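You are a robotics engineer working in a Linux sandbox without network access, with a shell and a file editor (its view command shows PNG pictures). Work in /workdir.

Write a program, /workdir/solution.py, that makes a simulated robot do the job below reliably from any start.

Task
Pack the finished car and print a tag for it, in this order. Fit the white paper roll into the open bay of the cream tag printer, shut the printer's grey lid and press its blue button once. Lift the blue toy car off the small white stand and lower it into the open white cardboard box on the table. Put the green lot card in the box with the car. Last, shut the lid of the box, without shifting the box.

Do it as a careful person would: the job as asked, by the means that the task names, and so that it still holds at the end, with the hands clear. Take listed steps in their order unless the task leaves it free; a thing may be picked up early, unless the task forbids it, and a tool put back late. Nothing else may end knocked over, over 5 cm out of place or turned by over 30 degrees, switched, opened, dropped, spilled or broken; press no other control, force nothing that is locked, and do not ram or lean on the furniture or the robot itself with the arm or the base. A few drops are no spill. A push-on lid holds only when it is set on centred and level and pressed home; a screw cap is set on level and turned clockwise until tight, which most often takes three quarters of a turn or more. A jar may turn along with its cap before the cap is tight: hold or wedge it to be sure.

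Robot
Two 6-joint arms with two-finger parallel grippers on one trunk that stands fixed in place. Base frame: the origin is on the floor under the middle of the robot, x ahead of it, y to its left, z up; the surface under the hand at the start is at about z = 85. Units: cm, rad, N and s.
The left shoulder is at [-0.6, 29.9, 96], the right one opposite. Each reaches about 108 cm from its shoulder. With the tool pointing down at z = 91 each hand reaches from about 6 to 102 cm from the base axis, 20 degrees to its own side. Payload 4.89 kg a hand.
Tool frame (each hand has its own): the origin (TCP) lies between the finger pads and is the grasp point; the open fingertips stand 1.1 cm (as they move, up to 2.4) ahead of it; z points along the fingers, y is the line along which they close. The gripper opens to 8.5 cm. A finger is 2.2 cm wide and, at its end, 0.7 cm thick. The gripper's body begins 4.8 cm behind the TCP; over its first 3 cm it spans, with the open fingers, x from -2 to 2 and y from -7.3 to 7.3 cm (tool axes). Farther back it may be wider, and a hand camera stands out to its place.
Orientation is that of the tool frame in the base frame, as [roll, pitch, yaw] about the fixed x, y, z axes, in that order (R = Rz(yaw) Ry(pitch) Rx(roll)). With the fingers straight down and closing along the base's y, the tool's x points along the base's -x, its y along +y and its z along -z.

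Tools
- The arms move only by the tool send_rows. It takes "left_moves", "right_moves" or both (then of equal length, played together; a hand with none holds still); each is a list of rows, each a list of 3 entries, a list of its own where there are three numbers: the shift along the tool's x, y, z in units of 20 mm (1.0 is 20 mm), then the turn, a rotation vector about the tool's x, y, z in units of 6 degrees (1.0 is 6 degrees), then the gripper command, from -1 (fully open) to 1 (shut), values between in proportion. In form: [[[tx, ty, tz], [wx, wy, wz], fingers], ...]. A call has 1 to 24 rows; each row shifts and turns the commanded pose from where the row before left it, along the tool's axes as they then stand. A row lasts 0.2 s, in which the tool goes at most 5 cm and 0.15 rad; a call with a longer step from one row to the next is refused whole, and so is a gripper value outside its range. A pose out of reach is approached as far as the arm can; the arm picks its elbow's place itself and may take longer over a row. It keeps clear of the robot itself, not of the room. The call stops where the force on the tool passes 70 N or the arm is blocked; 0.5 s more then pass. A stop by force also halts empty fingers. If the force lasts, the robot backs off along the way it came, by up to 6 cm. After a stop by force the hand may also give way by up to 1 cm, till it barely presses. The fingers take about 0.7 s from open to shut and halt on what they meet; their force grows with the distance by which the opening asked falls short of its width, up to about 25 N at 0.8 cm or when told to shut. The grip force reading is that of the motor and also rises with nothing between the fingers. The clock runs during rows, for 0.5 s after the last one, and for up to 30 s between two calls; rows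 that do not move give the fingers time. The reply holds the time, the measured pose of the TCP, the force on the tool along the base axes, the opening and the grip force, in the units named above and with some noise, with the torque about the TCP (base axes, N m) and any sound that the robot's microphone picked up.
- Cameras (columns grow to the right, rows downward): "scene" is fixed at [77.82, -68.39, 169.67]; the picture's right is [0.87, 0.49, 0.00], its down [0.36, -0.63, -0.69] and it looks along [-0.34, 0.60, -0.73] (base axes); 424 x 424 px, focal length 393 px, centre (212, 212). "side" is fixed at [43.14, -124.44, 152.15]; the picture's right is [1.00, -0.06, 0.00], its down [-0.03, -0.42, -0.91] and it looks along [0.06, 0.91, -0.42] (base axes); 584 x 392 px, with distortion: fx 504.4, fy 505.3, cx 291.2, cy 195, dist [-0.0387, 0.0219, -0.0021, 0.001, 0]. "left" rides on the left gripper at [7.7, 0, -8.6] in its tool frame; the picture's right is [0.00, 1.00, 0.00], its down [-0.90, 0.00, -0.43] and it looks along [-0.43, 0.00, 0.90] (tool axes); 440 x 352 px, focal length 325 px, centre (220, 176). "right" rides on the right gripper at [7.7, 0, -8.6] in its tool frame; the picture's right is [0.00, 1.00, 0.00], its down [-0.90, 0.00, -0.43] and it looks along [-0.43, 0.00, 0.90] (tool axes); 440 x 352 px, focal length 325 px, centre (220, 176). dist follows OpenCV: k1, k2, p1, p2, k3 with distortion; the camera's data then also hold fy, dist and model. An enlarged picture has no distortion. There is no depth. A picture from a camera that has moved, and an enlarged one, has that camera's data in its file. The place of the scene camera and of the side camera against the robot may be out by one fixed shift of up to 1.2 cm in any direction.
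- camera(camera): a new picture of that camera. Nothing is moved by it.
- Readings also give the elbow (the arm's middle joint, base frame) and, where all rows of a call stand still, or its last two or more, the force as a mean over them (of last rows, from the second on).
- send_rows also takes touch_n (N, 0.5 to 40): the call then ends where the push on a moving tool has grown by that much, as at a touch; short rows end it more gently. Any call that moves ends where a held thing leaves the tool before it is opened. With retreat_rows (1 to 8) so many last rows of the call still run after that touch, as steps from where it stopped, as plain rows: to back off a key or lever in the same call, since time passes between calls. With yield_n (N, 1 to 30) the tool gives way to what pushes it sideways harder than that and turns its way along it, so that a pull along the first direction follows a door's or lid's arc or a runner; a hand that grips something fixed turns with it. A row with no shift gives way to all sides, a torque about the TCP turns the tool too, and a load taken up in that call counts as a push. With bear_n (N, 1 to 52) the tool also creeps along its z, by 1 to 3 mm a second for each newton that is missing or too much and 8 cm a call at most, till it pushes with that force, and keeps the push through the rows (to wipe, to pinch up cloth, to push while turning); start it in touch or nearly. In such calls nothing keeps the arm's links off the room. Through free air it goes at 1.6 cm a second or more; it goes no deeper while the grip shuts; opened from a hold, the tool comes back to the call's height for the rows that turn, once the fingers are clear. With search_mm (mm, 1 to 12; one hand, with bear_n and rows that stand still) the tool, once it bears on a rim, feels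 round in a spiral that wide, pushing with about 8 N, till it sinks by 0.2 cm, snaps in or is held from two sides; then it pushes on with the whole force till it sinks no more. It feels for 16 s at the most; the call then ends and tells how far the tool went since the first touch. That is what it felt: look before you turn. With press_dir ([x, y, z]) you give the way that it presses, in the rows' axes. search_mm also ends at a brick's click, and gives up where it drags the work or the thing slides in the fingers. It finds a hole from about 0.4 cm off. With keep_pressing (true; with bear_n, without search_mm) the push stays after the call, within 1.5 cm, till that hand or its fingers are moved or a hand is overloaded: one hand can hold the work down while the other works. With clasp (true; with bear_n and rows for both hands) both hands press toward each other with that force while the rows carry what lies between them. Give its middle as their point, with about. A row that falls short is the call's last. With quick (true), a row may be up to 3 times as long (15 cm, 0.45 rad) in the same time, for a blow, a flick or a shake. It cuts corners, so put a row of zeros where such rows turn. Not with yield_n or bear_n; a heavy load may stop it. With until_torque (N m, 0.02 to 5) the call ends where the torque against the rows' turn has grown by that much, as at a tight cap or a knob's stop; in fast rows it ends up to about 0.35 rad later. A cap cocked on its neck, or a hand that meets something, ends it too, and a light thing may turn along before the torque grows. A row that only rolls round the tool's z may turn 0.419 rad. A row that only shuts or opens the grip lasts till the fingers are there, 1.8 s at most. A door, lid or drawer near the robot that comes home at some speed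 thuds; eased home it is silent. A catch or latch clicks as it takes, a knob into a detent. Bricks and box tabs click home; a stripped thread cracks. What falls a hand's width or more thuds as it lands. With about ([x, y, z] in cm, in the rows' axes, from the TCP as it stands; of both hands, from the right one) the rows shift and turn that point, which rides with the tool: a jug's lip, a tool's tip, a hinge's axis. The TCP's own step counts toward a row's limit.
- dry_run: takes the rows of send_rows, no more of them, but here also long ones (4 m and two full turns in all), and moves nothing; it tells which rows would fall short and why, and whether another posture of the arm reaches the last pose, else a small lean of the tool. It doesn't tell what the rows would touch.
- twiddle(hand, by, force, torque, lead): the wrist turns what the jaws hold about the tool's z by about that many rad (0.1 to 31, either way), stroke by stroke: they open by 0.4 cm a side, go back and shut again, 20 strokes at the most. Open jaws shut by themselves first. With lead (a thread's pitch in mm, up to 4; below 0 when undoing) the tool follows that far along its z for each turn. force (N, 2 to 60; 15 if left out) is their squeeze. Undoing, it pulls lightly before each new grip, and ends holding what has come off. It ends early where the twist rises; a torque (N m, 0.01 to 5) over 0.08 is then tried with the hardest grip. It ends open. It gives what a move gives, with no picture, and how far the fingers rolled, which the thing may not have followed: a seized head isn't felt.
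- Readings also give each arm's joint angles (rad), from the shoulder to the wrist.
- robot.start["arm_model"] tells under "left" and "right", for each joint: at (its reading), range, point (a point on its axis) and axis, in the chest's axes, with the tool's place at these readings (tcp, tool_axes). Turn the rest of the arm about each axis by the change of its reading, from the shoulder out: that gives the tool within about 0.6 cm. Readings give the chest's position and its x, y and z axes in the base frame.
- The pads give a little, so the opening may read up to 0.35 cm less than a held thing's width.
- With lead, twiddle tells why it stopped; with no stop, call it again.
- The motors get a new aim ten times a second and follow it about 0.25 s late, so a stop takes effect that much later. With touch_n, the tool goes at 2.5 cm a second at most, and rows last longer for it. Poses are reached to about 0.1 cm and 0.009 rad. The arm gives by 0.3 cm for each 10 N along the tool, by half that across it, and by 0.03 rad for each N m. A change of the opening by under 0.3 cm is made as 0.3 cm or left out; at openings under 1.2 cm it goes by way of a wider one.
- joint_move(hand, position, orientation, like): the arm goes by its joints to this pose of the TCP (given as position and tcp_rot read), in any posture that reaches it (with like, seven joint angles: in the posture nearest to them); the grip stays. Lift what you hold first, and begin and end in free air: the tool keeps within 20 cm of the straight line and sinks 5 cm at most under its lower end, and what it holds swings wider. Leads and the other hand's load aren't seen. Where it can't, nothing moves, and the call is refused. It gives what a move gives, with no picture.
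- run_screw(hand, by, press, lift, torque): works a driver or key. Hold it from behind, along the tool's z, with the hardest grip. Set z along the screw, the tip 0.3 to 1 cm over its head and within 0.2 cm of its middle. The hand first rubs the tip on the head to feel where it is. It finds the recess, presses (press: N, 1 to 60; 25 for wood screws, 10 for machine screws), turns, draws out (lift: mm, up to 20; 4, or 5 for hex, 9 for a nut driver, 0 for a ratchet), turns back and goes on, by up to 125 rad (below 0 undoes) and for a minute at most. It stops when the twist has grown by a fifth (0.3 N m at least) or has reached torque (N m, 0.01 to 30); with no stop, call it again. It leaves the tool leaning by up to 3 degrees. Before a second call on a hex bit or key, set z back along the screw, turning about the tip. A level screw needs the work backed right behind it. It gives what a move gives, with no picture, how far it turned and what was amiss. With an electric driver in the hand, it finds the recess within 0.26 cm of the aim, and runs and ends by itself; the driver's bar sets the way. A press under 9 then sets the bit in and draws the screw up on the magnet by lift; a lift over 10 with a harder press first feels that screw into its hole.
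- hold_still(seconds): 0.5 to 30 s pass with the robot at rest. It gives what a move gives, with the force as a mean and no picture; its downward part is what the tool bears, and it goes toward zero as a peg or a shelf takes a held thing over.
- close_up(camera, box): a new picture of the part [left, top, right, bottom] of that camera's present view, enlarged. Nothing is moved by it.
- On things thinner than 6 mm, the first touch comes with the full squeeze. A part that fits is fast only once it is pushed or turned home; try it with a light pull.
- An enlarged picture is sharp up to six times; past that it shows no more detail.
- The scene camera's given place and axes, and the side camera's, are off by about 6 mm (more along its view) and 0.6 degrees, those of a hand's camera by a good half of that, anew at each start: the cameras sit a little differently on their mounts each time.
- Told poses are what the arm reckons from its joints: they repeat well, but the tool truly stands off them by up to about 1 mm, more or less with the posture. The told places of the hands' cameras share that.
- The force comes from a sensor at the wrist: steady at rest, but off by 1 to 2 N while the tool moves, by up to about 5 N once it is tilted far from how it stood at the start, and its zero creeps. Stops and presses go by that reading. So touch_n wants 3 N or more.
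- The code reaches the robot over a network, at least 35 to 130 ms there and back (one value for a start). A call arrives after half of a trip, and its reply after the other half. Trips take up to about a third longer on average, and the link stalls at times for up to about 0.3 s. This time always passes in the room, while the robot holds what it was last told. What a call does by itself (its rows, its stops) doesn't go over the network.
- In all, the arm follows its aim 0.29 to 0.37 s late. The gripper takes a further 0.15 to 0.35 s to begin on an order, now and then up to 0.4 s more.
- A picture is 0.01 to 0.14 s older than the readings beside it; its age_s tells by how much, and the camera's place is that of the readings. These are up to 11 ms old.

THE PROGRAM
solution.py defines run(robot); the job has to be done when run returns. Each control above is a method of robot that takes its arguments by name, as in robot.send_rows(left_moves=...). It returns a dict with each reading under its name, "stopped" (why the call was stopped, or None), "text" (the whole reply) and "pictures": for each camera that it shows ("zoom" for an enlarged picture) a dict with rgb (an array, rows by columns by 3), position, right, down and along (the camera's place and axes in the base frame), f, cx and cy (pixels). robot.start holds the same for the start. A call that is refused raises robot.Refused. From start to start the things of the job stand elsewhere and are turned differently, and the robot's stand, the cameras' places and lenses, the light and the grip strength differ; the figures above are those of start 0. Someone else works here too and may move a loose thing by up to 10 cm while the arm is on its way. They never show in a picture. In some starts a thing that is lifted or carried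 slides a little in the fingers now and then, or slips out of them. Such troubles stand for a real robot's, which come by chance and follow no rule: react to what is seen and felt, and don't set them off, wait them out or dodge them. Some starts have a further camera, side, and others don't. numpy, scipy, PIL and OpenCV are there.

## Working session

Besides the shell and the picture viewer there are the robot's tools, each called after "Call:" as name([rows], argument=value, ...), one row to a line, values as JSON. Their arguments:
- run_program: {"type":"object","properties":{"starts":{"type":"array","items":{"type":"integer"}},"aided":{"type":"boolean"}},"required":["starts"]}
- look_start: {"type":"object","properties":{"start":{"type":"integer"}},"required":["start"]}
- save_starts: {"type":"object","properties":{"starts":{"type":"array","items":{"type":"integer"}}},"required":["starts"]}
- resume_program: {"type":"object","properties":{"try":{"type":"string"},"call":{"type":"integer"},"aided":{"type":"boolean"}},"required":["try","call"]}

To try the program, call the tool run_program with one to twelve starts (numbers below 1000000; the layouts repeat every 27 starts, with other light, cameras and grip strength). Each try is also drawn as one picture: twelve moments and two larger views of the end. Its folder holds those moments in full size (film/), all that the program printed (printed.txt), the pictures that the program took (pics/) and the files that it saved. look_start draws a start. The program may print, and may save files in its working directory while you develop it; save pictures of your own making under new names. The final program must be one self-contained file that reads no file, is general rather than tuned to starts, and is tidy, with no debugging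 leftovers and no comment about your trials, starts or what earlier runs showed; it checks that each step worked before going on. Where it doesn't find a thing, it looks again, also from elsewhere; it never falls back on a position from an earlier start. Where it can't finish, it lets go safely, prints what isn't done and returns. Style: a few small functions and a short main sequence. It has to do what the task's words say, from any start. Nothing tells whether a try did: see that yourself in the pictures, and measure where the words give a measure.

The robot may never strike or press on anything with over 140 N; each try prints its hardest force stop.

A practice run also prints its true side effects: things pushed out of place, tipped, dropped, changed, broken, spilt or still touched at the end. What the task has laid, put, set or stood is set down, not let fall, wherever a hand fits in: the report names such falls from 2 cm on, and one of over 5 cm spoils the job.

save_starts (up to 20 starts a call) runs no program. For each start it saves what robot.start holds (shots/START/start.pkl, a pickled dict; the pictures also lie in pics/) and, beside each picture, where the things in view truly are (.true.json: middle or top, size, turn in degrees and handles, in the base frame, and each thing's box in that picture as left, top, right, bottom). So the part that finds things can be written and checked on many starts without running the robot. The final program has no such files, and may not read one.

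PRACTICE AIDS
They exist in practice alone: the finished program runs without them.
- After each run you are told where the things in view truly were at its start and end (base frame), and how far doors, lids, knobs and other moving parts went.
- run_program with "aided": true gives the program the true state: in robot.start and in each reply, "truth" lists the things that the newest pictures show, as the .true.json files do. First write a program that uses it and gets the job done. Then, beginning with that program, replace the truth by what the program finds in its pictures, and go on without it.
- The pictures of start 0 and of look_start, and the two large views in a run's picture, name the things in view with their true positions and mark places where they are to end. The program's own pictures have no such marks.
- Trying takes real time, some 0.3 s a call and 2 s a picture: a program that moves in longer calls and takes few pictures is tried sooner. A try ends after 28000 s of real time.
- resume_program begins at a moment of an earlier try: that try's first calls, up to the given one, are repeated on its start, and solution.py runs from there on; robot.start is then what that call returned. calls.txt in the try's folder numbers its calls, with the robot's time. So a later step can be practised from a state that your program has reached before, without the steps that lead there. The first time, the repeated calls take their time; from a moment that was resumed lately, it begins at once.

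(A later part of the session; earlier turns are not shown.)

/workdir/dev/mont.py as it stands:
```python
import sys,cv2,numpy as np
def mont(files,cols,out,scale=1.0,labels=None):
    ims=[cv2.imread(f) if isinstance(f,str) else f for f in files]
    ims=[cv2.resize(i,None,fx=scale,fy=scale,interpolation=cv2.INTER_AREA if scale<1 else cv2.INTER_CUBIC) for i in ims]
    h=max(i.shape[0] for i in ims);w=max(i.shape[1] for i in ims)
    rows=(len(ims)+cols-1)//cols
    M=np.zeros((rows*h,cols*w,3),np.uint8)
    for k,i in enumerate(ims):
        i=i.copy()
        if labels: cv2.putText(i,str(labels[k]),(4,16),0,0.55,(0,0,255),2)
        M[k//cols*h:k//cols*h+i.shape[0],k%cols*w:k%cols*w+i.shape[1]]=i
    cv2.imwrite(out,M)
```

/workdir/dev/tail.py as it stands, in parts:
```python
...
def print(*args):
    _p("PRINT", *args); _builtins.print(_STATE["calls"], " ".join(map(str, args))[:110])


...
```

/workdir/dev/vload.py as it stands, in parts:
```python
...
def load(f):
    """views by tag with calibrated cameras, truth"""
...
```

```bash
cd /workdir && cat dev/tail.py dev/build.sh dev/lg.sh dev/pp.py dev/rl.py
```

```text
# ---- development logging (not part of the final program) ----
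import pickle as _pickle, traceback as _traceback, builtins as _builtins, sys as _sys, time as _time
np.set_printoptions(precision=2, suppress=True, linewidth=170)
_TRUTH, _PICS, _STATE, _HANDS = {}, [], {"calls": 0, "t": 0}, {}
_LOG = open("log.txt", "w")


def _p(*args):
    _builtins.print(f"[{_STATE['calls']}]", *args, file=_LOG, flush=True)


def print(*args):
    _p("PRINT", *args); _builtins.print(_STATE["calls"], " ".join(map(str, args))[:110])


def _true_pose(name):
    T = _TRUTH
    tp = lambda t, z=None, dy=0: shift(*t["centre"][:2], t["centre"][2] if z is None else z) @ turn("z", t.get("yaw", 0) + dy)
    try:
        if name == "roll": return shift(*T["tag roll"]["centre"]) @ shift(z=3)
        if name == "lying roll": return tp(T["tag roll"])
        if name == "printer": return shift(*T["print button"]["centre"][:2], 93.9)
        if name == "car": return tp(T["toy car"], None, 90) @ shift(1.87, 0, 2.7)
        if name == "card": return tp(T["lot card"])
        if name == "box": return tp(T["toy box"], 93.7) @ shift(0, 5.6, 0)
        if name == "screwdriver": return shift(*T["cordless screwdriver"]["centre"][:2], 105)
    except KeyError:
        return None


def _log(tag, shape, pose, quality):
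    P = _true_pose(shape.name)
    if pose is None: return _p(f"{tag} {shape.name}: none")
    e = "" if P is None else f"err {(inv(P) @ pose)[:3, 3]} {(heading(inv(P) @ pose) + shape.period / 2) % max(shape.period, 1e-6) - shape.period / 2:.1f}"
    _p(f"{tag} {shape.name} q {quality:.2f} at {pose[:3, 3]} {heading(pose):.0f} {e}")


_find, _fit, _share, _sight, _reseat, _touch, _see, _attempt, _by_room = find, fit, share, Bench.sight, Hand.reseat, Hand.touch, Hand.see, attempt, by_room
_NAMES = {"roll": "tag roll", "lying roll": "tag roll", "car": "toy car", "card": "lot card"}
_MIDDLE = {"roll": (0, 0, -3), "lying roll": (0, 0, 0), "car": (-1.87, 0, -2.7), "card": (0, 0, 0)}


def find(shape, views, *a, **k):
    r = _find(shape, views, *a, **k)
    if _sys._getframe(1).f_code.co_name != "sight": _log("find", shape, *r)
    else: _STATE["found"] = r[1]
    return r


def fit(*a):
    r = _fit(*a)
    if _sys._getframe(1).f_code.co_name != "find": _STATE["fit"] = r[1]
    return r


def share(colour, points, views):
    r = _share(colour, points, views)
    if np.ndim(r) == 0: _p("share", colour.__name__, round(float(r), 3))
    return r


def by_room(options, room, enough=2.5):
    r = _by_room(options, room, enough)
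    _p("room", len(r), "of", len(options), round(room(r[0]), 2) if r else None)
    return r


def _s(self, shape, views, *a):
    try:
        pose = _sight(self, shape, views, *a)
    except Mishap:
        _p("lost", shape.name, _STATE["fit"], _STATE["found"]); raise
    _log(_sys._getframe(1).f_code.co_name + f" (other {_STATE['found']:.2f})", shape, pose, _STATE["fit"])
    return pose


def _r(self, outline, views):
    before = self.load.seat
    try:
        _reseat(self, outline, views)
    finally:
        D = self.load.seat @ inv(before); n = self.load.shape.name
        mid = apply(self.pose @ self.load.seat, _MIDDLE[n]); true = _TRUTH.get(_NAMES[n], {})
        _p(f"reseat {n} q {_STATE['fit']:.2f} by {D[:3, 3]} pivot {np.degrees(np.arctan2(D[0, 2], D[0, 0])):.1f} middle err {(mid - true.get('centre', mid)) @ self.pose[:3, :3]} tilt {np.degrees(np.arccos(abs((self.pose @ self.load.seat)[2, 2]))):.0f} true {true.get('tilt')}")


def _t(self, goal, force):
    r = _touch(self, goal, force); _p("touch short", round(r, 2)); return r


def _v(self, *a, **k):
    v = _see(self, *a, **k)
    _PICS[-1].update(pose=v.pose, hidden=np.packbits(v.hidden), hand_pose=self.pose, seat=self.load and self.load.seat, other=(self.other.pose, self.other.width, self.other.load and self.other.load.seat))
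    return v


_lib = look_into_box


def look_into_box(bench, *a):
    v = _lib(bench, *a); _log(f"BOXMEAN{len(a)} lid {bench.lid} true {_TRUTH['box lid']['now']}", BOX, bench.place(BOX), 0); return v


def attempt(robot, bench, act, *a):
    _p("==", act.__name__, "t", _STATE["t"], "cpu", round(_time.process_time(), 1)); _HANDS.update(left=bench.left, right=bench.right)
    return _attempt(robot, bench, act, *a)


Bench.sight, Hand.reseat, Hand.touch, Hand.see = _s, _r, _t, _v


class _Spy:
    def __init__(self, robot):
        self.robot, self.start, self.Refused, self.shown, self.seats = robot, robot.start, robot.Refused, {}, {}
        self.take(robot.start, "start")

    def take(self, reply, what):
        truth = reply.get("truth") or []
        _STATE["t"] = reply.get("t", _STATE["t"])
        held = {_NAMES[h.load.shape.name]: h for h in _HANDS.values() if h.load}
        for t in truth if isinstance(truth, list) else truth["things"]:
            _TRUTH[t["name"]] = t
            if t["name"] in ("car roof", "parts tray") or any(w in t["name"] for w in ("wheel", "screw ", " screw", "cord")) and "driver" not in t["name"]: continue
            if t["name"] in held:
                s = held[t["name"]].side
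                if s + "_position" in reply:
                    local = (np.array(t["centre"]) - reply[s + "_position"]) @ Rotation.from_euler("xyz", reply[s + "_tcp_rot"]).as_matrix()
                    old = self.seats.get((t["name"], s))
                    if old is None or abs(local - old).max() > 0.2:
                        self.seats[t["name"], s] = local
                        _p(f"t={reply.get('t')} SEAT {t['name']} {s} {local} z {t['centre'][2]} tilt {t.get('tilt')} w {reply[s + '_gripper_width']}", "" if old is None else "SLID")
                continue
            for s in ("left", "right"): self.seats.pop((t["name"], s), None)
            key = [*t.get("centre", t.get("top")), t.get("tilt", 0) / 10, t.get("now", 0) / 6 if "lid" in t["name"] else 0]
            old = self.shown.setdefault(t["name"], key)
            if max(abs(a - b) for a, b in zip(key, old)) > 0.25:
                self.shown[t["name"]] = key
                _p(f"t={reply.get('t')} TRUTH {t['name']} {key[:3]} by {np.linalg.norm(np.subtract(key[:3], old[:3])):.1f} yaw {t.get('yaw')} tilt {t.get('tilt')} now {t.get('now')}")
        text = reply.get("text", "")
        heard = [l for l in text.split("\n") if l.startswith("heard")]
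        if reply.get("stopped") or heard:
            _p(f"t={reply.get('t')} {what} stopped={(reply.get('stopped') or '').replace('the force on the tool changed by as much as was asked', 'TOUCH').split('; the commanded')[0][:170]} {heard} w={reply.get('left_gripper_width')},{reply.get('right_gripper_width')}")
        if what == "dry_run" and "every row is in reach" not in text: _p("DRY", text.replace("\n", " | ")[:300])
        if what == "send_rows" and "short" in text: _p("SHORT", [l for l in text.split("\n") if "short" in l])
        for name, pic in (reply.get("pictures") or {}).items():
            _PICS.append(dict(call=_STATE["calls"], hand=name, pic=pic, truth=dict(_TRUTH)))
        return reply

    def __getattr__(self, name):
        def call(**args):
            _STATE["calls"] += 1
            return self.take(getattr(self.robot, name)(**args), name)
        return call


_run = run


def run(robot):
    try:
        _run(_Spy(robot))
    except Exception:
        _p(_traceback.format_exc()[-900:]); _builtins.print('EXC', _STATE['calls'], _traceback.format_exc().strip().split('\n')[-1][:160])
    _p("end t", _STATE["t"])
    _pickle.dump(_PICS, open("pics.pkl", "wb"))
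#!/bin/bash
# usage: build.sh [final]
cd /workdir
if [ "$1" = final ]; then cat src/*.py > solution.py; else cat src/*.py dev/tail.py > solution.py; fi
python3 -m py_compile solution.py && wc -l solution.py
#!/bin/bash
# usage: lg.sh RUN [pattern]  - brief log of each start
for d in /workdir/runs/$1_start*; do echo "### $(basename $d)"; grep -v "^ *\(File\|~\|\^\|_run\|step\|raise\|Traceback\)" $d/log.txt | grep -E "${2:-.}" | cut -c1-190; done
# usage: pp.py run_dir_glob cols scale [calls...]  -> view/m1.png of the pictures the program took
import sys,glob,pickle; sys.path.insert(0,'/workdir/dev')
from mont import mont
d=sorted(glob.glob(f'/workdir/runs/{sys.argv[1]}'))[0]
P=[p for p in pickle.load(open(d+'/pics.pkl','rb')) if p['hand'] in('left','right','zoom')]
print([p['call'] for p in P])
if len(sys.argv)>4: P=[p for p in P if str(p['call']) in sys.argv[4:]]
mont([p['pic']['rgb'][...,::-1].copy() for p in P],int(sys.argv[2]),'/workdir/view/m1.png',float(sys.argv[3]),labels=[f"{p['call']} {p['hand']}" for p in P])
# loader of the views of a run (dev/tail.py format)
import pickle,glob,sys
for f in sorted(glob.glob('/workdir/src/[a-e]_*.py')): exec(open(f).read())
sys.path.insert(0,'/workdir/dev')
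from mont import mont
np.set_printoptions(precision=2,suppress=True,linewidth=170)
def views(run):
    out={}
    for p in pickle.load(open(f'/workdir/runs/{run}/pics.pkl','rb')):
        if 'pose' not in p: continue
        v=View(p['pic'],p['pose']); v.hidden=np.unpackbits(p['hidden'])[:v.hidden.size].reshape(v.hidden.shape).astype(bool); v.rec=p; v.truth=p['truth']; out[p['call']]=v
    return out
def tp(t,z=None,dy=0): return shift(*t["centre"][:2], t["centre"][2] if z is None else z) @ turn("z", t.get("yaw", 0) + dy)
def true_box(v): return tp(v.truth['toy box'],93.7)@shift(0,5.6,0)
def err(T,P):
    D=inv(T)@P; return np.array([*D[:3,3],heading(D)])
def draw(v,items=(),s=2,gamma=0.8,crop=None):
    im=cv2.resize((np.clip(v.rgb*0.85,0,1)**gamma*255).astype(np.uint8)[...,::-1],None,fx=s,fy=s,interpolation=cv2.INTER_CUBIC)
    allp=[]
    for (o,T),col in zip(items,[(0,0,255),(0,160,0),(255,0,255),(255,0,0)]*3):
        for u in v.pixels(apply(T,o[:,0] if o.ndim==3 else o)):
            if abs(u).max()<5000: cv2.circle(im,tuple(int(x) for x in np.round((u+0.5)*s-0.5)),1,col,-1); allp.append((u+.5)*s)
    if crop:
        c=np.mean(allp,0).astype(int); x=int(np.clip(c[0]-crop//2,0,im.shape[1]-crop)); y=int(np.clip(c[1]-crop//2,0,im.shape[0]-crop)); im=im[y:y+crop,x:x+crop]
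    return im
```

```bash
cd /workdir && cat dev/layouts.py; python3 dev/layouts.py; cat shots/0/*right*.true.json 2>/dev/null | head -c 3000; ls shots/0 shots/0/pics
```

```text
import json,glob
def layout(s):
    T={}
    for f in glob.glob(f'/workdir/shots/{s}/**/*.true.json',recursive=True):
        j=json.load(open(f)); j=j if isinstance(j,list) else j['things']
        for t in j: T[t['name']]=t
    return T
if __name__=='__main__':
    for s in range(27):
        T=layout(s); g=lambda n:T.get(n,{}).get('centre',[0,0])[:2]
        print(s,'roll',g('tag roll'),'box',g('toy box'),T['toy box']['yaw'],'car',g('toy car'),'card',g('lot card'),'drv',g('cordless screwdriver'))
0 roll [44.0, -15.0] box [36.6, 1.7] -81.0 car [58.7, 34.2] card [39.0, -37.0] drv [63.5, -11.5]
1 roll [36.9, -9.1] box [37.0, 11.1] -1.0 car [58.7, 34.2] card [38.9, -37.0] drv [63.5, -11.5]
2 roll [45.8, -23.6] box [41.8, -1.9] 177.0 car [63.7, 29.2] card [44.0, -42.0] drv [68.5, -16.5]
3 roll [47.9, -18.2] box [38.6, 8.6] -14.0 car [58.7, 39.2] card [38.9, -32.0] drv [63.5, -6.5]
4 roll [46.9, -21.1] box [48.0, 3.7] 171.0 car [58.7, 34.2] card [39.0, -37.0] drv [63.5, -11.5]
5 roll [49.1, -25.5] box [46.9, -5.5] -87.0 car [63.7, 34.2] card [43.9, -37.0] drv [68.5, -11.5]
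6 roll [50.1, -13.1] box [43.6, 7.7] 110.0 car [63.7, 39.2] card [44.0, -32.0] drv [0, 0]
7 roll [40.2, -6.4] box [44.4, 10.7] 92.0 car [58.7, 34.2] card [39.0, -37.0] drv [63.5, -11.5]
8 roll [38.3, -10.6] box [34.4, 14.5] -89.0 car [58.7, 34.2] card [38.9, -37.0] drv [63.5, -11.5]
9 roll [49.7, -21.3] box [46.2, -1.7] -89.0 car [63.7, 39.2] card [43.9, -32.0] drv [68.5, -6.5]
10 roll [41.0, -30.2] box [41.4, 2.6] 1.0 car [63.7, 29.2] card [43.9, -42.0] drv [68.5, -16.5]
11 roll [42.8, -9.8] box [39.7, 12.4] 125.0 car [58.7, 34.2] card [39.0, -37.0] drv [63.5, -11.5]
12 roll [46.4, -25.5] box [43.0, 2.2] -65.0 car [63.7, 29.2] card [44.0, -42.0] drv [68.5, -16.5]
13 roll [44.2, -6.0] box [38.5, 21.0] 127.0 car [58.7, 29.2] card [39.0, -42.0] drv [63.5, -16.5]
14 roll [43.4, -4.2] box [36.5, 18.6] -94.0 car [58.7, 39.2] card [39.0, -32.0] drv [63.5, -6.5]
15 roll [47.4, -8.5] box [46.4, 22.1] -89.0 car [63.7, 39.2] card [43.9, -32.0] drv [68.5, -6.5]
16 roll [45.6, -26.8] box [38.9, 12.9] -117.0 car [58.7, 34.2] card [38.9, -37.0] drv [63.5, -11.5]
17 roll [48.0, -8.7] box [43.7, 9.8] -6.0 car [63.7, 34.2] card [44.0, -37.0] drv [68.5, -11.5]
18 roll [38.7, -23.2] box [43.5, 4.1] 106.0 car [63.7, 34.2] card [43.9, -37.0] drv [68.5, -11.5]
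19 roll [33.5, -13.9] box [39.7, 9.0] 46.0 car [58.7, 34.2] card [38.9, -37.0] drv [63.5, -11.5]
20 roll [47.7, -19.6] box [41.3, 14.9] 87.0 car [58.7, 39.2] card [39.0, -32.0] drv [63.5, -6.5]
21 roll [44.6, -15.9] box [39.5, 12.5] 115.0 car [58.7, 29.2] card [39.0, -42.0] drv [63.5, -16.5]
22 roll [35.9, -18.5] box [38.1, 2.2] 10.0 car [58.7, 29.2] card [39.0, -42.0] drv [63.5, -16.5]
23 roll [37.8, -28.0] box [41.7, 10.5] -95.0 car [58.7, 34.2] card [38.9, -37.0] drv [63.5, -11.5]
24 roll [39.4, -13.5] box [35.5, 2.8] 71.0 car [58.7, 29.2] card [39.0, -42.0] drv [63.5, -16.5]
25 roll [42.5, -9.9] box [42.0, 28.8] -80.0 car [58.7, 39.2] card [38.9, -32.0] drv [63.5, -6.5]
26 roll [35.3, -22.8] box [35.9, -3.3] 111.0 car [58.7, 34.2] card [39.0, -37.0] drv [63.5, -11.5]
shots/0:
pics
start.pkl

shots/0/pics:
000_left.json
000_left.png
000_left.true.json
000_right.json
000_right.png
000_right.true.json
000_scene.json
000_scene.png
000_scene.true.json
000_side.json
000_side.png
000_side.true.json
```

View /workdir/start0/pics/000_scene.png

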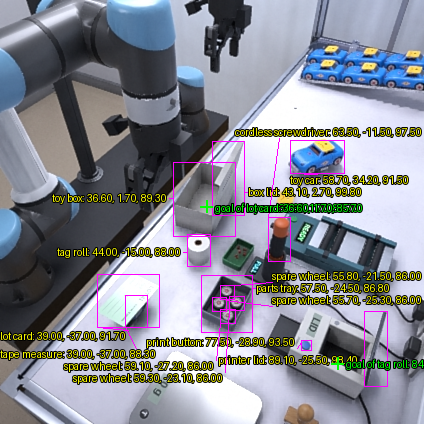

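```bash
cd /workdir && dev/lg.sh 017 "DRY|PRINT|==" | cut -c1-260 | head -120; python3 - <<'E'
import pickle,pprint
s=pickle.load(open('/workdir/shots/0/start.pkl','rb'))
pprint.pprint(s['arm_model'],width=170)
print(s.keys())
E
```

```text
### 017_start12
[2] == load_roll t 0.0 cpu 0.6
[48] == shut_printer t 93.9 cpu 4.9
[57] == print_tag t 116.4 cpu 5.1
[64] == pack_car t 129.0 cpu 5.2
[103] == pack_card t 213.9 cpu 6.5
[147] == shut_box t 315.9 cpu 7.6
[164] PRINT All done.
### 017_start13
[2] == load_roll t 0.0 cpu 0.6
[47] == shut_printer t 89.8 cpu 4.9
[56] == print_tag t 111.6 cpu 5.0
[63] == pack_car t 123.7 cpu 5.2
[104] == pack_card t 212.5 cpu 6.5
[130] DRY right hand would fall short: row 15, 16, 17, 18, 19, 21 (row 15: joint 3 at its end (1 is at the shoulder); short by 1.1 cm and 0.052 rad; no clear posture reaches the last pose fr
[131] DRY right hand would fall short: row 9, 10, 11, 14 (row 9: joint 3 at its end (1 is at the shoulder); short by 4.1 cm and 0.07 rad; no clear posture reaches the last pose from here; it
[131] PRINT Trouble: the right hand has no way to get there
[157] DRY right hand would fall short: row 13, 14, 15, 18 (row 13: joint 3 at its end (1 is at the shoulder); short by 3.9 cm and 0.122 rad; no clear posture reaches the last pose from here;
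[158] DRY right hand would fall short: row 13, 14, 15, 16, 22 (row 13: joint 3 at its end (1 is at the shoulder); short by 2.0 cm and 0.035 rad; no clear posture reaches the last pose from h
[158] PRINT Trouble: the right hand has no way to get there
[181] DRY right hand would fall short: row 13, 14, 15, 18 (row 13: joint 3 at its end (1 is at the shoulder); short by 3.7 cm and 0.105 rad; no clear posture reaches the last pose from here;
[182] DRY right hand would fall short: row 13, 14, 15, 16, 22 (row 13: joint 3 at its end (1 is at the shoulder); short by 1.9 cm and 0.017 rad; no clear posture reaches the last pose from h
[182] PRINT Trouble: the right hand has no way to get there
[205] DRY right hand would fall short: row 13, 14, 15, 18 (row 13: joint 3 at its end (1 is at the shoulder); short by 3.7 cm and 0.105 rad; no clear posture reaches the last pose from here;
[206] DRY right hand would fall short: row 13, 14, 15, 16, 22 (row 13: joint 3 at its end (1 is at the shoulder); short by 1.9 cm and 0.017 rad; no clear posture reaches the last pose from h
[206] PRINT Trouble: the right hand has no way to get there
[229] DRY right hand would fall short: row 13, 14, 15, 18 (row 13: joint 3 at its end (1 is at the shoulder); short by 3.5 cm and 0.105 rad; no clear posture reaches the last pose from here;
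[230] DRY right hand would fall short: row 13, 14, 15, 16, 22 (row 13: joint 3 at its end (1 is at the shoulder); short by 1.7 cm and 0.017 rad; no clear posture reaches the last pose from h
[230] PRINT Trouble: the right hand has no way to get there
[243] PRINT Not done: put the card in the box; shut the box
### 017_start14
[2] == load_roll t 0.0 cpu 0.6
[47] == shut_printer t 92.1 cpu 4.6
[56] == print_tag t 114.5 cpu 4.8
[63] == pack_car t 127.4 cpu 4.9
[102] == pack_card t 215.7 cpu 6.2
[128] DRY right hand would fall short: row 16, 17, 18, 19, 20 (row 16: the arm would meet the other arm; short by 0.5 cm and 0.035 rad; no clear posture reaches the last pose from here; it d
[129] DRY right hand would fall short: row 9, 10, 11, 12, 13 (row 9: the arm would meet the other arm; short by 1.4 cm and 0.035 rad; no clear posture reaches the last pose from here; it doe
[129] PRINT Trouble: the right hand has no way to get there
[155] DRY right hand would fall short: row 10, 11, 12, 13, 14 (row 10: the arm would meet the other arm; short by 1.8 cm and 0.035 rad; no clear posture reaches the last pose from here; it d
[156] DRY right hand would fall short: row 11, 12, 13, 14, 15 (row 11: the arm would meet the other arm; short by 2.0 cm and 0.052 rad; no clear posture reaches the last pose from here; it d
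[156] PRINT Trouble: the right hand has no way to get there
[179] DRY right hand would fall short: row 10, 11, 12, 13, 14 (row 10: the arm would meet the other arm; short by 1.9 cm and 0.035 rad; no clear posture reaches the last pose from here; it d
[180] DRY right hand would fall short: row 11, 12, 13, 14, 15 (row 11: the arm would meet the other arm; short by 2.0 cm and 0.052 rad; no clear posture reaches the last pose from here; it d
[180] PRINT Trouble: the right hand has no way to get there
[203] DRY right hand would fall short: row 10, 11, 12, 13, 14 (row 10: the arm would meet the other arm; short by 1.6 cm and 0.035 rad; no clear posture reaches the last pose from here; it d
[204] DRY right hand would fall short: row 11, 12, 13, 14, 15 (row 11: the arm would meet the other arm; short by 1.7 cm and 0.035 rad; no clear posture reaches the last pose from here; it d
[204] PRINT Trouble: the right hand has no way to get there
[227] DRY right hand would fall short: row 10, 11, 12, 13, 14 (row 10: the arm would meet the other arm; short by 1.8 cm and 0.035 rad; no clear posture reaches the last pose from here; it d
[228] DRY right hand would fall short: row 11, 12, 13, 14, 15 (row 11: the arm would meet the other arm; short by 2.0 cm and 0.052 rad; no clear posture reaches the last pose from here; it d
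[228] PRINT Trouble: the right hand has no way to get there
[241] PRINT Not done: put the card in the box; shut the box
### 017_start5
[2] == load_roll t 0.0 cpu 0.5
[48] == shut_printer t 91.7 cpu 4.5
[57] == print_tag t 113.3 cpu 4.6
[64] == pack_car t 125.1 cpu 4.8
[103] == pack_card t 209.5 cpu 6.0
[147] == shut_box t 306.8 cpu 7.2
[163] PRINT All done.
### 017_start8
[2] == load_roll t 0.0 cpu 0.6
[38] PRINT Trouble: the roll slipped out of the fingers
[62] PRINT Trouble: the roll is no longer in sight
[85] DRY left hand would fall short: row 15, 16, 17 (row 15: joint 3 at its end (1 is at the shoulder); short by 2.6 cm and 0.052 rad; another posture of the arm reaches the last pose)
[86] DRY left hand would fall short: row 16, 17, 18, 19 (row 16: joint 3 at its end (1 is at the shoulder); short by 0.9 cm and 0.017 rad; another posture of the arm reaches the last pose)
[87] DRY left hand would fall short: row 9, 10, 11 (row 9: joint 3 at its end (1 is at the shoulder); short by 1.2 cm and 0.017 rad; another posture of the arm reaches the last pose)
[88] DRY left hand would fall short: row 12, 13, 14 (row 12: joint 3 at its end (1 is at the shoulder); short by 2.2 cm and 0.035 rad; another posture of the arm reaches the last pose)
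[89] DRY left hand would fall short: row 15, 16, 17 (row 15: joint 3 at its end (1 is at the shoulder); short by 2.6 cm and 0.052 rad; another posture of the arm reaches the last pose)
[90] DRY left hand would fall short: row 17, 18, 19, 20 (row 17: joint 3 at its end (1 is at the shoulder); short by 1.1 cm and 0.017 rad; another posture of the arm reaches the last pose)
[91] DRY left hand would fall short: row 7, 8 (row 7: joint 3 at its end (1 is at the shoulder); short by 3.5 cm and 0.017 rad; another posture of the arm reaches the last pose)
[92] DRY left hand would fall short: row 12, 13, 14 (row 12: joint 3 at its end (1 is at the shoulder); short by 2.1 cm and 0.035 rad; another posture of the arm reaches the last pose)
[93] DRY left hand would fall short: row 5, 6 (row 5: joint 3 at its end (1 is at the shoulder); short by 3.5 cm and 0.017 rad; another posture of the arm reaches the last pose)
[94] DRY left hand would fall short: row 5, 6 (row 5: joint 3 at its end (1 is at the shoulder); short by 3.5 cm and 0.017 rad; another posture of the arm reaches the last pose)
[95] DRY left hand would fall short: row 9, 10, 11 (row 9: joint 3 at its end (1 is at the shoulder); short by 1.2 cm and 0.017 rad; another posture of the arm reaches the last pose)
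[96] DRY left hand would fall short: row 7, 8 (row 7: joint 3 at its end (1 is at the shoulder); short by 3.5 cm and 0.017 rad; another posture of the arm reaches the last pose)
[97] DRY left hand would fall short: row 5, 6 (row 5: joint 3 at its end (1 is at the shoulder); short by 3.5 cm and 0.0 rad; another posture of the arm reaches the last pose)
[97] PRINT Trouble: the left hand has no way to get there
[118] DRY left hand would fall short: row 12, 13, 14 (row 12: joint 3 at its end (1 is at the shoulder); short by 2.6 cm and 0.035 rad; another posture of the arm reaches the last pose)
[119] DRY left hand would fall short: row 14, 15, 16, 17 (row 14: joint 3 at its end (1 is at the shoulder); short by 0.6 cm and 0.017 rad; another posture of the arm reaches the last pose)
[120] DRY left hand would fall short: row 16, 17, 18, 19 (row 16: joint 3 at its end (1 is at the shoulder); short by 1.2 cm and 0.017 rad; another posture of the arm reaches the last pose)
[121] DRY left hand would fall short: row 7, 8 (row 7: joint 3 at its end (1 is at the shoulder); short by 3.9 cm and 0.035 rad; another posture of the arm reaches the last pose)
[122] DRY left hand would fall short: row 9, 10, 11 (row 9: joint 3 at its end (1 is at the shoulder); short by 1.5 cm and 0.017 rad; another posture of the arm reaches the last pose)
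[123] DRY left hand would fall short: row 12, 13, 14 (row 12: joint 3 at its end (1 is at the shoulder); short by 2.6 cm and 0.035 rad; another posture of the arm reaches the last pose)
[124] DRY left hand would fall short: row 14, 15, 16, 17 (row 14: joint 3 at its end (1 is at the shoulder); short by 0.6 cm and 0.017 rad; another posture of the arm reaches the last pose)
[125] DRY left hand would fall short: row 16, 17, 18, 19 (row 16: joint 3 at its end (1 is at the shoulder); short by 1.2 cm and 0.017 rad; another posture of the arm reaches the last pose)
[126] DRY left hand would fall short: row 5, 6 (row 5: joint 3 at its end (1 is at the shoulder); short by 3.7 cm and 0.017 rad; another posture of the arm reaches the last pose)
[127] DRY left hand would fall short: row 9, 10, 11 (row 9: joint 3 at its end (1 is at the shoulder); short by 1.5 cm and 0.017 rad; another posture of the arm reaches the last pose)
[128] DRY left hand would fall short: row 5, 6 (row 5: joint 3 at its end (1 is at the shoulder); short by 3.7 cm and 0.017 rad; another posture of the arm reaches the last pose)
[129] DRY left hand would fall short: row 5, 6 (row 5: joint 3 at its end (1 is at the shoulder); short by 3.7 cm and 0.0 rad; another posture of the arm reaches the last pose)
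[130] DRY left hand would fall short: row 7, 8 (row 7: joint 3 at its end (1 is at the shoulder); short by 3.9 cm and 0.035 rad; another posture of the arm reaches the last pose)
[130] PRINT Trouble: the left hand has no way to get there
[151] DRY left hand would fall short: row 14, 15, 16, 17 (row 14: joint 3 at its end (1 is at the shoulder); short by 0.5 cm and 0.0 rad; another posture of the arm reaches the last pose)
[152] DRY left hand would fall short: row 16, 17, 18, 19 (row 16: joint 3 at its end (1 is at the shoulder); short by 1.2 cm and 0.017 rad; another posture of the arm reaches the last pose)
[153] DRY left hand would fall short: row 9, 10, 11 (row 9: joint 3 at its end (1 is at the shoulder); short by 1.5 cm and 0.017 rad; another posture of the arm reaches the last pose)
[154] DRY left hand would fall short: row 12, 13, 14 (row 12: joint 3 at its end (1 is at the shoulder); short by 2.4 cm and 0.035 rad; another posture of the arm reaches the last pose)
[155] DRY left hand would fall short: row 14, 15, 16, 17 (row 14: joint 3 at its end (1 is at the shoulder); short by 0.5 cm and 0.0 rad; another posture of the arm reaches the last pose)
[156] DRY left hand would fall short: row 16, 17, 18, 19 (row 16: joint 3 at its end (1 is at the shoulder); short by 1.1 cm and 0.017 rad; another posture of the arm reaches the last pose)
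[157] DRY left hand would fall short: row 7, 8 (row 7: joint 3 at its end (1 is at the shoulder); short by 3.8 cm and 0.035 rad; another posture of the arm reaches the last pose)
[158] DRY left hand would fall short: row 12, 13, 14 (row 12: joint 3 at its end (1 is at the shoulder); short by 2.6 cm and 0.035 rad; another posture of the arm reaches the last pose)
[159] DRY left hand would fall short: row 5, 6 (row 5: joint 3 at its end (1 is at the shoulder); short by 3.7 cm and 0.017 rad; another posture of the arm reaches the last pose)
[160] DRY left hand would fall short: row 5, 6 (row 5: joint 3 at its end (1 is at the shoulder); short by 3.7 cm and 0.017 rad; another posture of the arm reaches the last pose)
[161] DRY left hand would fall short: row 9, 10, 11 (row 9: joint 3 at its end (1 is at the shoulder); short by 1.5 cm and 0.017 rad; another posture of the arm reaches the last pose)
[162] DRY left hand would fall short: row 5, 6 (row 5: joint 3 at its end (1 is at the shoulder); short by 3.7 cm and 0.0 rad; another posture of the arm reaches the last pose)
[163] DRY left hand would fall short: row 7, 8 (row 7: joint 3 at its end (1 is at the shoulder); short by 3.9 cm and 0.035 rad; another posture of the arm reaches the last pose)
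[163] PRINT Trouble: the left hand has no way to get there
[167] PRINT Not done: fit the roll into the printer; shut the printer's lid; print the tag; lower the car into the box; put the card in the box; shut the box
### 017_start9
[2] == load_roll t 0.0 cpu 0.6
[48] == shut_printer t 89.5 cpu 5.0
[57] == print_tag t 110.7 cpu 5.1
[64] == pack_car t 123.6 cpu 5.2
[103] == pack_card t 206.7 cpu 6.5
[113] DRY left hand would fall short: row 13 (row 13: joint 3 at its end (1 is at the shoulder); short by 0.5 cm and 0.017 rad; no clear posture reaches the last pose from here; it does with
[148] == shut_box t 303.1 cpu 7.7
[164] PRINT All done.
{'left': {'at': [0.49707, -0.0857, 0.0, 1.30341, 1.21859, 1.57149, 0.49672],
          'axis': [[0.0, 0.0, -1.0],
                   [0.4768, 0.879, 0.0],
                   [0.0, 0.0, 0.0],
                   [0.4768, 0.879, 0.0],
                   [-0.4768, -0.879, 0.0],
                   [0.879, -0.4768, 0.0011],
                   [-0.0013, -0.0001, 1.0]],
          'point': [[6.0, 42.0, 0.0], [-0.58, 29.87, 0.0], [-0.58, 29.87, 0.0], [2.47, 43.12, 42.34], [34.8, 25.58, 55.9], [28.74, 14.42, 55.9], [37.54, 9.65, 45.92]],
          'range': [[-2.96706, 2.96706], [-1.65806, 1.95477], [0.0, 0.0], [0.03491, 2.86234], [-1.15192, 4.76475], [-2.96706, 2.96706], [-3.05433, 3.05433]],
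          'slides': [False, False, False, False, False, False, False],
          'tcp': [37.56, 9.65, 31.71],
          'tool_axes': [[-1.0, 0.0003, -0.0013], [0.0003, 1.0, 0.0001], [0.0013, 0.0001, -1.0]]},
 'right': {'at': [-0.03875, -0.16773, 0.0, 1.47655, 1.30865, 1.57045, -0.0391],
           'axis': [[0.0, 0.0, 1.0],
                    [0.0388, 0.9992, 0.0],
                    [0.0, 0.0, 0.0],
                    [0.0388, 0.9992, 0.0],
                    [-0.0388, -0.9992, 0.0],
                    [-0.9992, 0.0388, 0.0003],
                    [-0.0003, 0.0004, -1.0]],
           'point': [[6.0, -42.0, 0.0],
                     [6.54, -28.21, 0.0],
                     [6.54, -28.21, 0.0],
                     [-1.06, -41.03, 41.9],
                     [36.77, -42.49, 52.06],
                     [37.27, -29.8, 52.06],
                     [47.26, -30.19, 42.05]],
           'range': [[-2.96706, 2.96706], [-1.65806, 1.95477], [0.0, 0.0], [0.03491, 2.86234], [-1.15192, 4.76475], [-2.96706, 2.96706], [-3.05433, 3.05433]],
           'slides': [False, False, False, False, False, False, False],
           'tcp': [47.25, -30.18, 27.85],
           'tool_axes': [[-1.0, -0.0003, 0.0003], [-0.0003, 1.0, 0.0004], [-0.0003, 0.0004, -1.0]]}}
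dict_keys(['stopped', 'text', 't', 'left_position', 'left_tcp_rot', 'left_contact_force', 'left_torque', 'left_gripper_width', 'left_grip_force', 'left_joint angles', 'left_elbow', 'right_position', 'right_tcp_rot', 'right_contact_force', 'right_torque', 'right_gripper_width', 'right_grip_force', 'right_joint angles', 'right_elbow', 'chest position', 'chest axes', 'pictures', 'arm_model'])
```

```bash
cd /workdir && sed -n 1,40p runs/017_start8/log.txt | cut -c1-200; sed -n 28,42p runs/017_start8/calls.txt | cut -c1-160; cat dev/exp_carry2.py; dev/lg.sh 019 "SLID|left the tool|PRINT|TRUTH" | cut -c1-170 | head -90
```

```text
[2] == load_roll t 0.0 cpu 0.6
[16] find roll q 0.65 at [ 38.36 -10.44  91.45] 0 err [0.06 0.16 0.45] 0.0
[16] find printer q 0.75 at [ 77.2  -28.64  94.12] -0 err [-0.3   0.26  0.22] -0.0
[16] find car q 0.71 at [59.88 35.3  94.46] 54 err [-0.29 -0.34  0.26] -1.1
[16] find card q 0.74 at [ 38.92 -36.59  92.04] 90 err [-0.41  0.02  0.34] -0.2
[16] find box q 0.49 at [39.9  14.79 93.7 ] -89 err [-0.2 -0.1 -0. ] -0.1
[16] find screwdriver q 0.41 at [ 63.78 -11.16 105.  ] 0 err [0.28 0.34 0.  ] 0.0
[16] room 13 of 13 7.96
[20] check (other 0.84) roll q 0.84 at [ 38.47 -10.59  90.62] 0 err [ 0.17  0.01 -0.38] 0.0
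[22] check (other 0.71) roll q 0.71 at [ 38.39 -10.57  90.74] 0 err [ 0.09  0.03 -0.26] 0.0
[24] room 36 of 36 5.86
[26] t=45.0 SEAT tag roll left [ 0.18 -0.    2.26] z 113.3 tilt 39 w 5.8 
[30] reseat roll q 0.46 by [ 0.2  -0.   -0.38] pivot -0.8 middle err [ 0.06  0.09 -0.14] tilt 45 true 45
[34] t=61.4 SEAT tag roll right [-0.08 -0.06  4.04] z 98.2 tilt 45 w 6.01 
[38] t=75.9 SEAT tag roll right [10.94 17.41 28.12] z 88.2 tilt 4 w 0.0 SLID
[38] t=75.9 send_rows stopped=stopped in row 21 (right hand): the held thing left the tool ['heard: thud'] w=8.53,0.0
[38] PRINT Trouble: the roll slipped out of the fingers
[39] t=80.3 TRUTH tag roll [76.6, -6.7, 88.2] by 38.5 yaw 40.0 tilt 4 now None
[44] check (other 0.78) printer q 0.78 at [ 77.39 -28.83  93.94] 0 err [-0.11  0.07  0.04] 0.1
[44] share pale 0.0
[58] find roll q 0.33 at [ 84.52 -46.63  92.15] 0 err [  7.92 -39.93   0.95] 0.0
[58] find printer q 0.74 at [ 77.06 -28.7   94.28] 0 err [-0.44  0.2   0.38] 0.1
[58] find car q 0.83 at [59.75 35.36 95.06] 55 err [-0.32 -0.19  0.86] 0.0
[58] find card q 0.71 at [ 38.88 -36.77  91.79] 89 err [-0.23 -0.02  0.09] -0.5
[58] find box q 0.49 at [39.89 14.22 93.7 ] -89 err [ 0.38 -0.12 -0.  ] -0.5
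[58] find screwdriver q 0.33 at [ 63.63 -10.66 105.  ] 0 err [0.13 0.84 0.  ] 0.0
[58] room 13 of 13 7.44
[62] lost roll 0.02377381233068613 0.3646867825434758
[62] PRINT Trouble: the roll is no longer in sight
[70] check (other 0.78) printer q 0.78 at [ 77.4  -28.83  93.93] 0 err [-0.1   0.07  0.03] 0.2
[70] share pale 0.0
[84] find roll q 0.69 at [76.32 -6.45 91.24] 0 err [-0.28  0.25  0.04] 0.0
[84] find printer q 0.67 at [ 77.39 -28.56  93.72] -0 err [-0.11  0.34 -0.18] -0.0
[84] find car q 0.67 at [59.79 35.33 94.08] 55 err [-0.32 -0.25 -0.12] -0.1
[84] find card q 0.80 at [ 38.92 -36.81  91.5 ] 90 err [-0.19  0.02 -0.2 ] 0.0
[84] find box q 0.70 at [40.22 14.61 93.7 ] -89 err [-0.01  0.22 -0.  ] -0.2
[84] find screwdriver q 0.50 at [ 63.9  -11.25 105.  ] 0 err [0.4  0.25 0.  ] 0.0
[84] room 13 of 13 3.11
[85] DRY left hand would fall short: row 15, 16, 17 (row 15: joint 3 at its end (1 is at the shoulder); short by 2.6 cm and 0.052 rad; another posture of the arm reaches the last pose)
[86] DRY left hand would fall short: row 16, 17, 18, 19 (row 16: joint 3 at its end (1 is at the shoulder); short by 0.9 cm and 0.017 rad; another posture of the arm reaches the last pose)
28 51.6 s send_rows
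29 51.8 s camera
30 51.9 s camera
31 53.8 s send_rows
32 57.4 s send_rows
33 59.7 s send_rows
34 61.4 s send_rows
35 63.0 s send_rows
36 68.6 s send_rows
37 70.9 s send_rows
38 75.9 s send_rows
39 80.3 s send_rows
40 82.4 s send_rows
41 84.0 s send_rows
42 85.0 s send_rows


def _run(robot):
    bench = Bench(robot); _HANDS.update(left=bench.left, right=bench.right)
    left, right = bench.left, bench.right
    bench.survey()
    def slow(hand, goal):
        P = hand.path([goal], 3.0)
        for k in range(0, len(P), 4): hand.follow(P[k:k + 4])
    for hand, act in (left, lambda: pick_from_above(bench, left, CAR, [shift(-0.6, 0, 0.5) @ turn("z", yaw) @ DOWN for yaw in (0, 180)], 5.65)), (right, lambda: pick_card(bench, right)):
        try:
            for k in range(4):
                act(); base = raised(hand.pose, 116)
                slow(hand, base); _p("lifted", _STATE["t"])
                slow(hand, shift(y=-15 * hand.sign) @ base); slow(hand, base); _p("carried", _STATE["t"])
                hand.put_back()
        except Mishap as m:
            _p("Mishap", m); hand.withdraw(); bench.survey()
### 019_start15
[45] t=73.5 send_rows stopped=stopped in row 4 (left hand): the held thing left the tool [] w=4.55,8.53
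[46] t=74.7 TRUTH toy car [64.1, 39.3, 91.5] by 0.4 yaw -36.0 tilt 0 now None
[75] t=133.3 TRUTH lot card [43.4, -31.8, 92.4] by 0.9 yaw -92.0 tilt 20 now None
[85] t=152.2 TRUTH lot card [43.4, -31.8, 91.9] by 0.5 yaw -92.0 tilt 16 now None
[86] t=153.3 TRUTH lot card [43.4, -31.8, 91.8] by 0.1 yaw -92.0 tilt 12 now None
[87] t=155.2 TRUTH lot card [43.5, -31.7, 91.7] by 0.2 yaw -91.0 tilt 7 now None
[102] t=191.5 TRUTH lot card [43.0, -31.6, 92.4] by 0.9 yaw -92.0 tilt 20 now None
[112] t=210.5 TRUTH lot card [42.8, -31.5, 91.7] by 0.7 yaw -92.0 tilt 16 now None
[113] t=211.8 TRUTH lot card [42.8, -31.5, 91.7] by 0.0 yaw -92.0 tilt 12 now None
[114] t=213.9 TRUTH lot card [42.8, -31.5, 91.6] by 0.1 yaw -92.0 tilt 7 now None
[129] t=250.5 TRUTH lot card [42.2, -31.3, 92.2] by 0.9 yaw -93.0 tilt 21 now None
[139] t=269.4 TRUTH lot card [38.3, -31.1, 85.0] by 8.2 yaw -91.0 tilt 0 now None
[155] t=304.5 TRUTH tape measure [43.7, -32.0, 88.4] by 0.3 yaw -90.0 tilt 1 now None
### 019_start17
[54] t=88.2 TRUTH toy car [64.0, 34.1, 91.5] by 0.3 yaw -35.0 tilt 0 now None
[66] t=109.4 send_rows stopped=stopped in row 4 (left hand): the held thing left the tool [] w=0.0,8.53
[96] t=169.4 TRUTH lot card [43.6, -36.9, 92.2] by 0.6 yaw -91.0 tilt 21 now None
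[106] t=187.8 TRUTH lot card [43.6, -36.8, 91.9] by 0.3 yaw -91.0 tilt 14 now None
[107] t=189.0 TRUTH lot card [43.6, -36.8, 91.8] by 0.1 yaw -91.0 tilt 11 now None
[108] t=190.9 TRUTH lot card [43.7, -36.8, 91.7] by 0.1 yaw -89.0 tilt 7 now None
[123] t=227.3 TRUTH lot card [43.3, -36.7, 92.3] by 0.7 yaw -89.0 tilt 20 now None
[133] t=245.7 TRUTH lot card [43.3, -36.7, 91.9] by 0.4 yaw -89.0 tilt 15 now None
[134] t=246.9 TRUTH lot card [43.3, -36.7, 91.8] by 0.1 yaw -89.0 tilt 11 now None
[135] t=248.9 TRUTH lot card [43.3, -36.7, 91.7] by 0.1 yaw -88.0 tilt 7 now None
[150] t=285.1 TRUTH lot card [43.1, -36.6, 92.3] by 0.6 yaw -87.0 tilt 21 now None
[160] t=303.5 TRUTH lot card [42.8, -36.5, 91.7] by 0.7 yaw -88.0 tilt 16 now None
[161] t=304.7 TRUTH lot card [42.8, -36.5, 91.7] by 0.0 yaw -88.0 tilt 12 now None
[162] t=306.5 TRUTH lot card [42.8, -36.5, 91.6] by 0.1 yaw -88.0 tilt 7 now None
[177] t=342.1 TRUTH lot card [42.2, -36.4, 92.1] by 0.8 yaw -88.0 tilt 20 now None
[177] t=342.1 TRUTH tape measure [43.6, -36.9, 88.3] by 0.4 yaw -89.0 tilt 1 now None
[187] t=360.6 TRUTH lot card [38.2, -36.4, 85.0] by 8.1 yaw -89.0 tilt 0 now None
### 019_start7
[67] t=120.8 SEAT toy car left [ 1.43 -2.07 20.14] z 92.0 tilt 5 w 0.92 SLID
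[67] t=120.8 send_rows stopped=stopped in row 4 (left hand): the held thing left the tool [] w=0.92,8.53
[68] t=124.4 TRUTH toy car [60.3, 32.4, 92.0] by 2.5 yaw -35.0 tilt 5 now None
[94] t=179.1 TRUTH lot card [38.7, -36.8, 91.7] by 0.4 yaw -94.0 tilt 7 now None
[95] t=180.7 TRUTH lot card [38.2, -36.7, 92.3] by 0.8 yaw -94.0 tilt 20 now None
[105] t=200.6 TRUTH lot card [38.2, -36.7, 91.8] by 0.5 yaw -94.0 tilt 15 now None
[106] t=202.0 TRUTH lot card [38.2, -36.7, 91.8] by 0.0 yaw -94.0 tilt 11 now None
[107] t=204.0 TRUTH lot card [38.3, -36.7, 91.7] by 0.1 yaw -94.0 tilt 7 now None
[122] t=242.5 TRUTH lot card [37.9, -36.6, 92.3] by 0.7 yaw -95.0 tilt 21 now None
[132] t=262.4 TRUTH lot card [37.9, -36.6, 91.8] by 0.5 yaw -95.0 tilt 16 now None
[133] t=263.8 TRUTH lot card [38.0, -36.6, 91.7] by 0.1 yaw -95.0 tilt 12 now None
[134] t=266.0 TRUTH lot card [38.0, -36.6, 91.6] by 0.1 yaw -95.0 tilt 7 now None
[149] t=304.2 TRUTH lot card [37.5, -36.4, 92.3] by 0.9 yaw -96.0 tilt 21 now None
[159] t=324.0 TRUTH lot card [33.2, -34.9, 85.0] by 8.6 yaw -95.0 tilt 0 now None
[175] t=361.6 TRUTH tape measure [38.7, -37.0, 88.4] by 0.3 yaw -89.0 tilt 2 now None
### 019_start8
[24] t=37.5 send_rows stopped=stopped in row 4 (left hand): the held thing left the tool [] w=2.93,8.53
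[54] t=100.8 TRUTH lot card [38.6, -36.9, 92.1] by 0.5 yaw -90.0 tilt 21 now None
[64] t=121.2 TRUTH lot card [38.6, -37.0, 91.9] by 0.2 yaw -90.0 tilt 13 now None
[65] t=122.6 TRUTH lot card [38.6, -37.0, 91.8] by 0.1 yaw -90.0 tilt 9 now None
[81] t=162.5 TRUTH lot card [38.3, -36.9, 92.1] by 0.4 yaw -89.0 tilt 21 now None
[91] t=182.8 TRUTH lot card [38.4, -36.9, 91.9] by 0.2 yaw -89.0 tilt 14 now None
[92] t=184.1 TRUTH lot card [38.4, -36.9, 91.8] by 0.1 yaw -89.0 tilt 9 now None
[108] t=224.4 TRUTH lot card [38.2, -36.8, 92.2] by 0.5 yaw -87.0 tilt 21 now None
[118] t=244.7 TRUTH lot card [38.3, -36.9, 91.9] by 0.3 yaw -88.0 tilt 15 now None
[119] t=246.1 TRUTH lot card [38.3, -36.9, 91.8] by 0.1 yaw -88.0 tilt 11 now None
[120] t=248.2 TRUTH lot card [38.3, -36.9, 91.7] by 0.1 yaw -88.0 tilt 7 now None
[135] t=285.9 TRUTH lot card [38.0, -36.8, 92.1] by 0.5 yaw -87.0 tilt 21 now None
[145] t=306.0 TRUTH lot card [38.0, -36.8, 91.8] by 0.3 yaw -88.0 tilt 15 now None
[146] t=307.4 TRUTH lot card [38.0, -36.7, 91.7] by 0.1 yaw -87.0 tilt 11 now None
[147] t=309.5 TRUTH lot card [38.0, -36.7, 91.7] by 0.0 yaw -88.0 tilt 7 now None
```

```bash
cd /workdir && cat dev/exp_carry.py; dev/lg.sh 018 "SLID|left the tool|PRINT|TRUTH|lifted|Mishap" | cut -c1-150 | head -70; dev/lg.sh 016 "SLID|left the tool|PRINT" | cut -c1-150;  dev/lg.sh 015 "SLID|left the tool|PRINT" | cut -c1-150; ls runs/019_start7 runs/019_start7/film
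```

```text
def _run(robot):
    bench = Bench(robot); _HANDS.update(left=bench.left, right=bench.right)
    left = bench.left
    bench.right.park()
    t = _TRUTH["tag roll"]; bench.places["roll"] = shift(*t["centre"]) @ shift(z=3); bench.places["box"] = _true_pose("box")
    pick_from_above(bench, left, ROLL, [turn("z", yaw) @ DOWN @ shift(z=1.8) for yaw in sorted(range(-90, 100, 15), key=lambda yaw: abs(yaw - 45))], 5.7)
    base = left.pose
    def slow(goal):
        P = left.path([goal], 3.0)
        for k in range(0, len(P), 3): left.follow(P[k:k + 3])
    slow(raised(base, 116)); base = left.pose
    _p("lifted", _STATE["t"])
    for k in range(3):
        for _ in range(8): left.follow([left.pose] * 3)
        _p("rested", _STATE["t"])
        slow(shift(y=30) @ base); slow(base)
        _p("carried", _STATE["t"])
### 018_start15
[12] t=18.7 SEAT tag roll left [-0.21  0.35 11.81] z 88.0 tilt 0 w 4.65 SLID
[12] t=18.7 send_rows stopped=stopped in row 3 (left hand): the held thing left the tool [] w=4.65,8.53
<run_path>.Mishap: the roll slipped out of the fingers
### 018_start16
[15] lifted 22.2
### 018_start17
[15] lifted 20.7
[69] t=87.7 SEAT tag roll left [ 0.23 -0.03  1.6 ] z 114.4 tilt 1 w 5.61 SLID
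[70] t=88.9 SEAT tag roll left [0.17 0.02 2.16] z 113.9 tilt 1 w 5.61 SLID
[71] t=90.1 SEAT tag roll left [ 0.23 -0.02  2.53] z 113.5 tilt 1 w 5.61 SLID
### 018_start6
[15] lifted 22.2
### 018_start7
[15] lifted 24.7
### 018_start8
[7] t=10.1 TRUTH tag roll [34.7, -17.8, 88.0] by 8.0 yaw -14.0 tilt 0 now None
[18] t=27.9 SEAT tag roll left [ 0.17 -0.04 20.09] z 88.0 tilt 0 w 4.72 SLID
[18] t=27.9 send_rows stopped=stopped in row 3 (left hand): the held thing left the tool ['heard: thud'] w=4.72,8.53
<run_path>.Mishap: the roll slipped out of the fingers
### 016_start6
[127] t=243.2 SEAT lot card right [-0.4   0.07  5.04] z 113.4 tilt 113 w 0.05 SLID
[169] PRINT Trouble: the left hand has no way to get there
[183] PRINT Trouble: the left hand has no way to get there
[197] PRINT Trouble: the left hand has no way to get there
[211] PRINT Trouble: the left hand has no way to get there
[219] PRINT Not done: shut the box
### 016_start7
[37] t=74.6 SEAT tag roll right [ 0.01 -0.04  4.53] z 107.9 tilt 90 w 6.01 SLID
[164] PRINT Trouble: the left hand has no way to get there
[178] PRINT Trouble: the left hand has no way to get there
[192] PRINT Trouble: the left hand has no way to get there
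[206] PRINT Trouble: the left hand has no way to get there
[214] PRINT Not done: shut the box
### 016_start8
[86] PRINT Trouble: the left hand didn't get through: out of reach
[100] PRINT Trouble: the right hand has no way to get there
[112] PRINT Trouble: the right hand has no way to get there
[124] PRINT Trouble: the right hand has no way to get there
[136] PRINT Trouble: the right hand has no way to get there
[149] PRINT Not done: lower the car into the box; put the card in the box; shut the box
### 015_start10
### 015_start11
### 015_start2
### 015_start5
### 015_start6
  [25] t=50.4 send_rows stopped=stopped in row 1 (right hand): the held thing left the tool [] w=5.59,0.0
### 015_start7
  [18] t=34.3 send_rows stopped=stopped in row 7 (left hand): the held thing left the tool [] w=0.8,8.53
<run_path>.Mishap: the left hand didn't get through: stopped in row 7 (left hand): the held thing left the tool; the commanded pose is now the measure
### 015_start8
### 015_start9
runs/019_start7:
calls.txt
film
film.png
log.txt
pics
pics.pkl
printed.txt
solution.py

runs/019_start7/film:
00_0s.png
01_26s.png
02_45s.png
03_74s.png
04_94s.png
05_124s.png
06_148s.png
07_191s.png
08_225s.png
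09_286s.png
10_337s.png
11_396s.png
```

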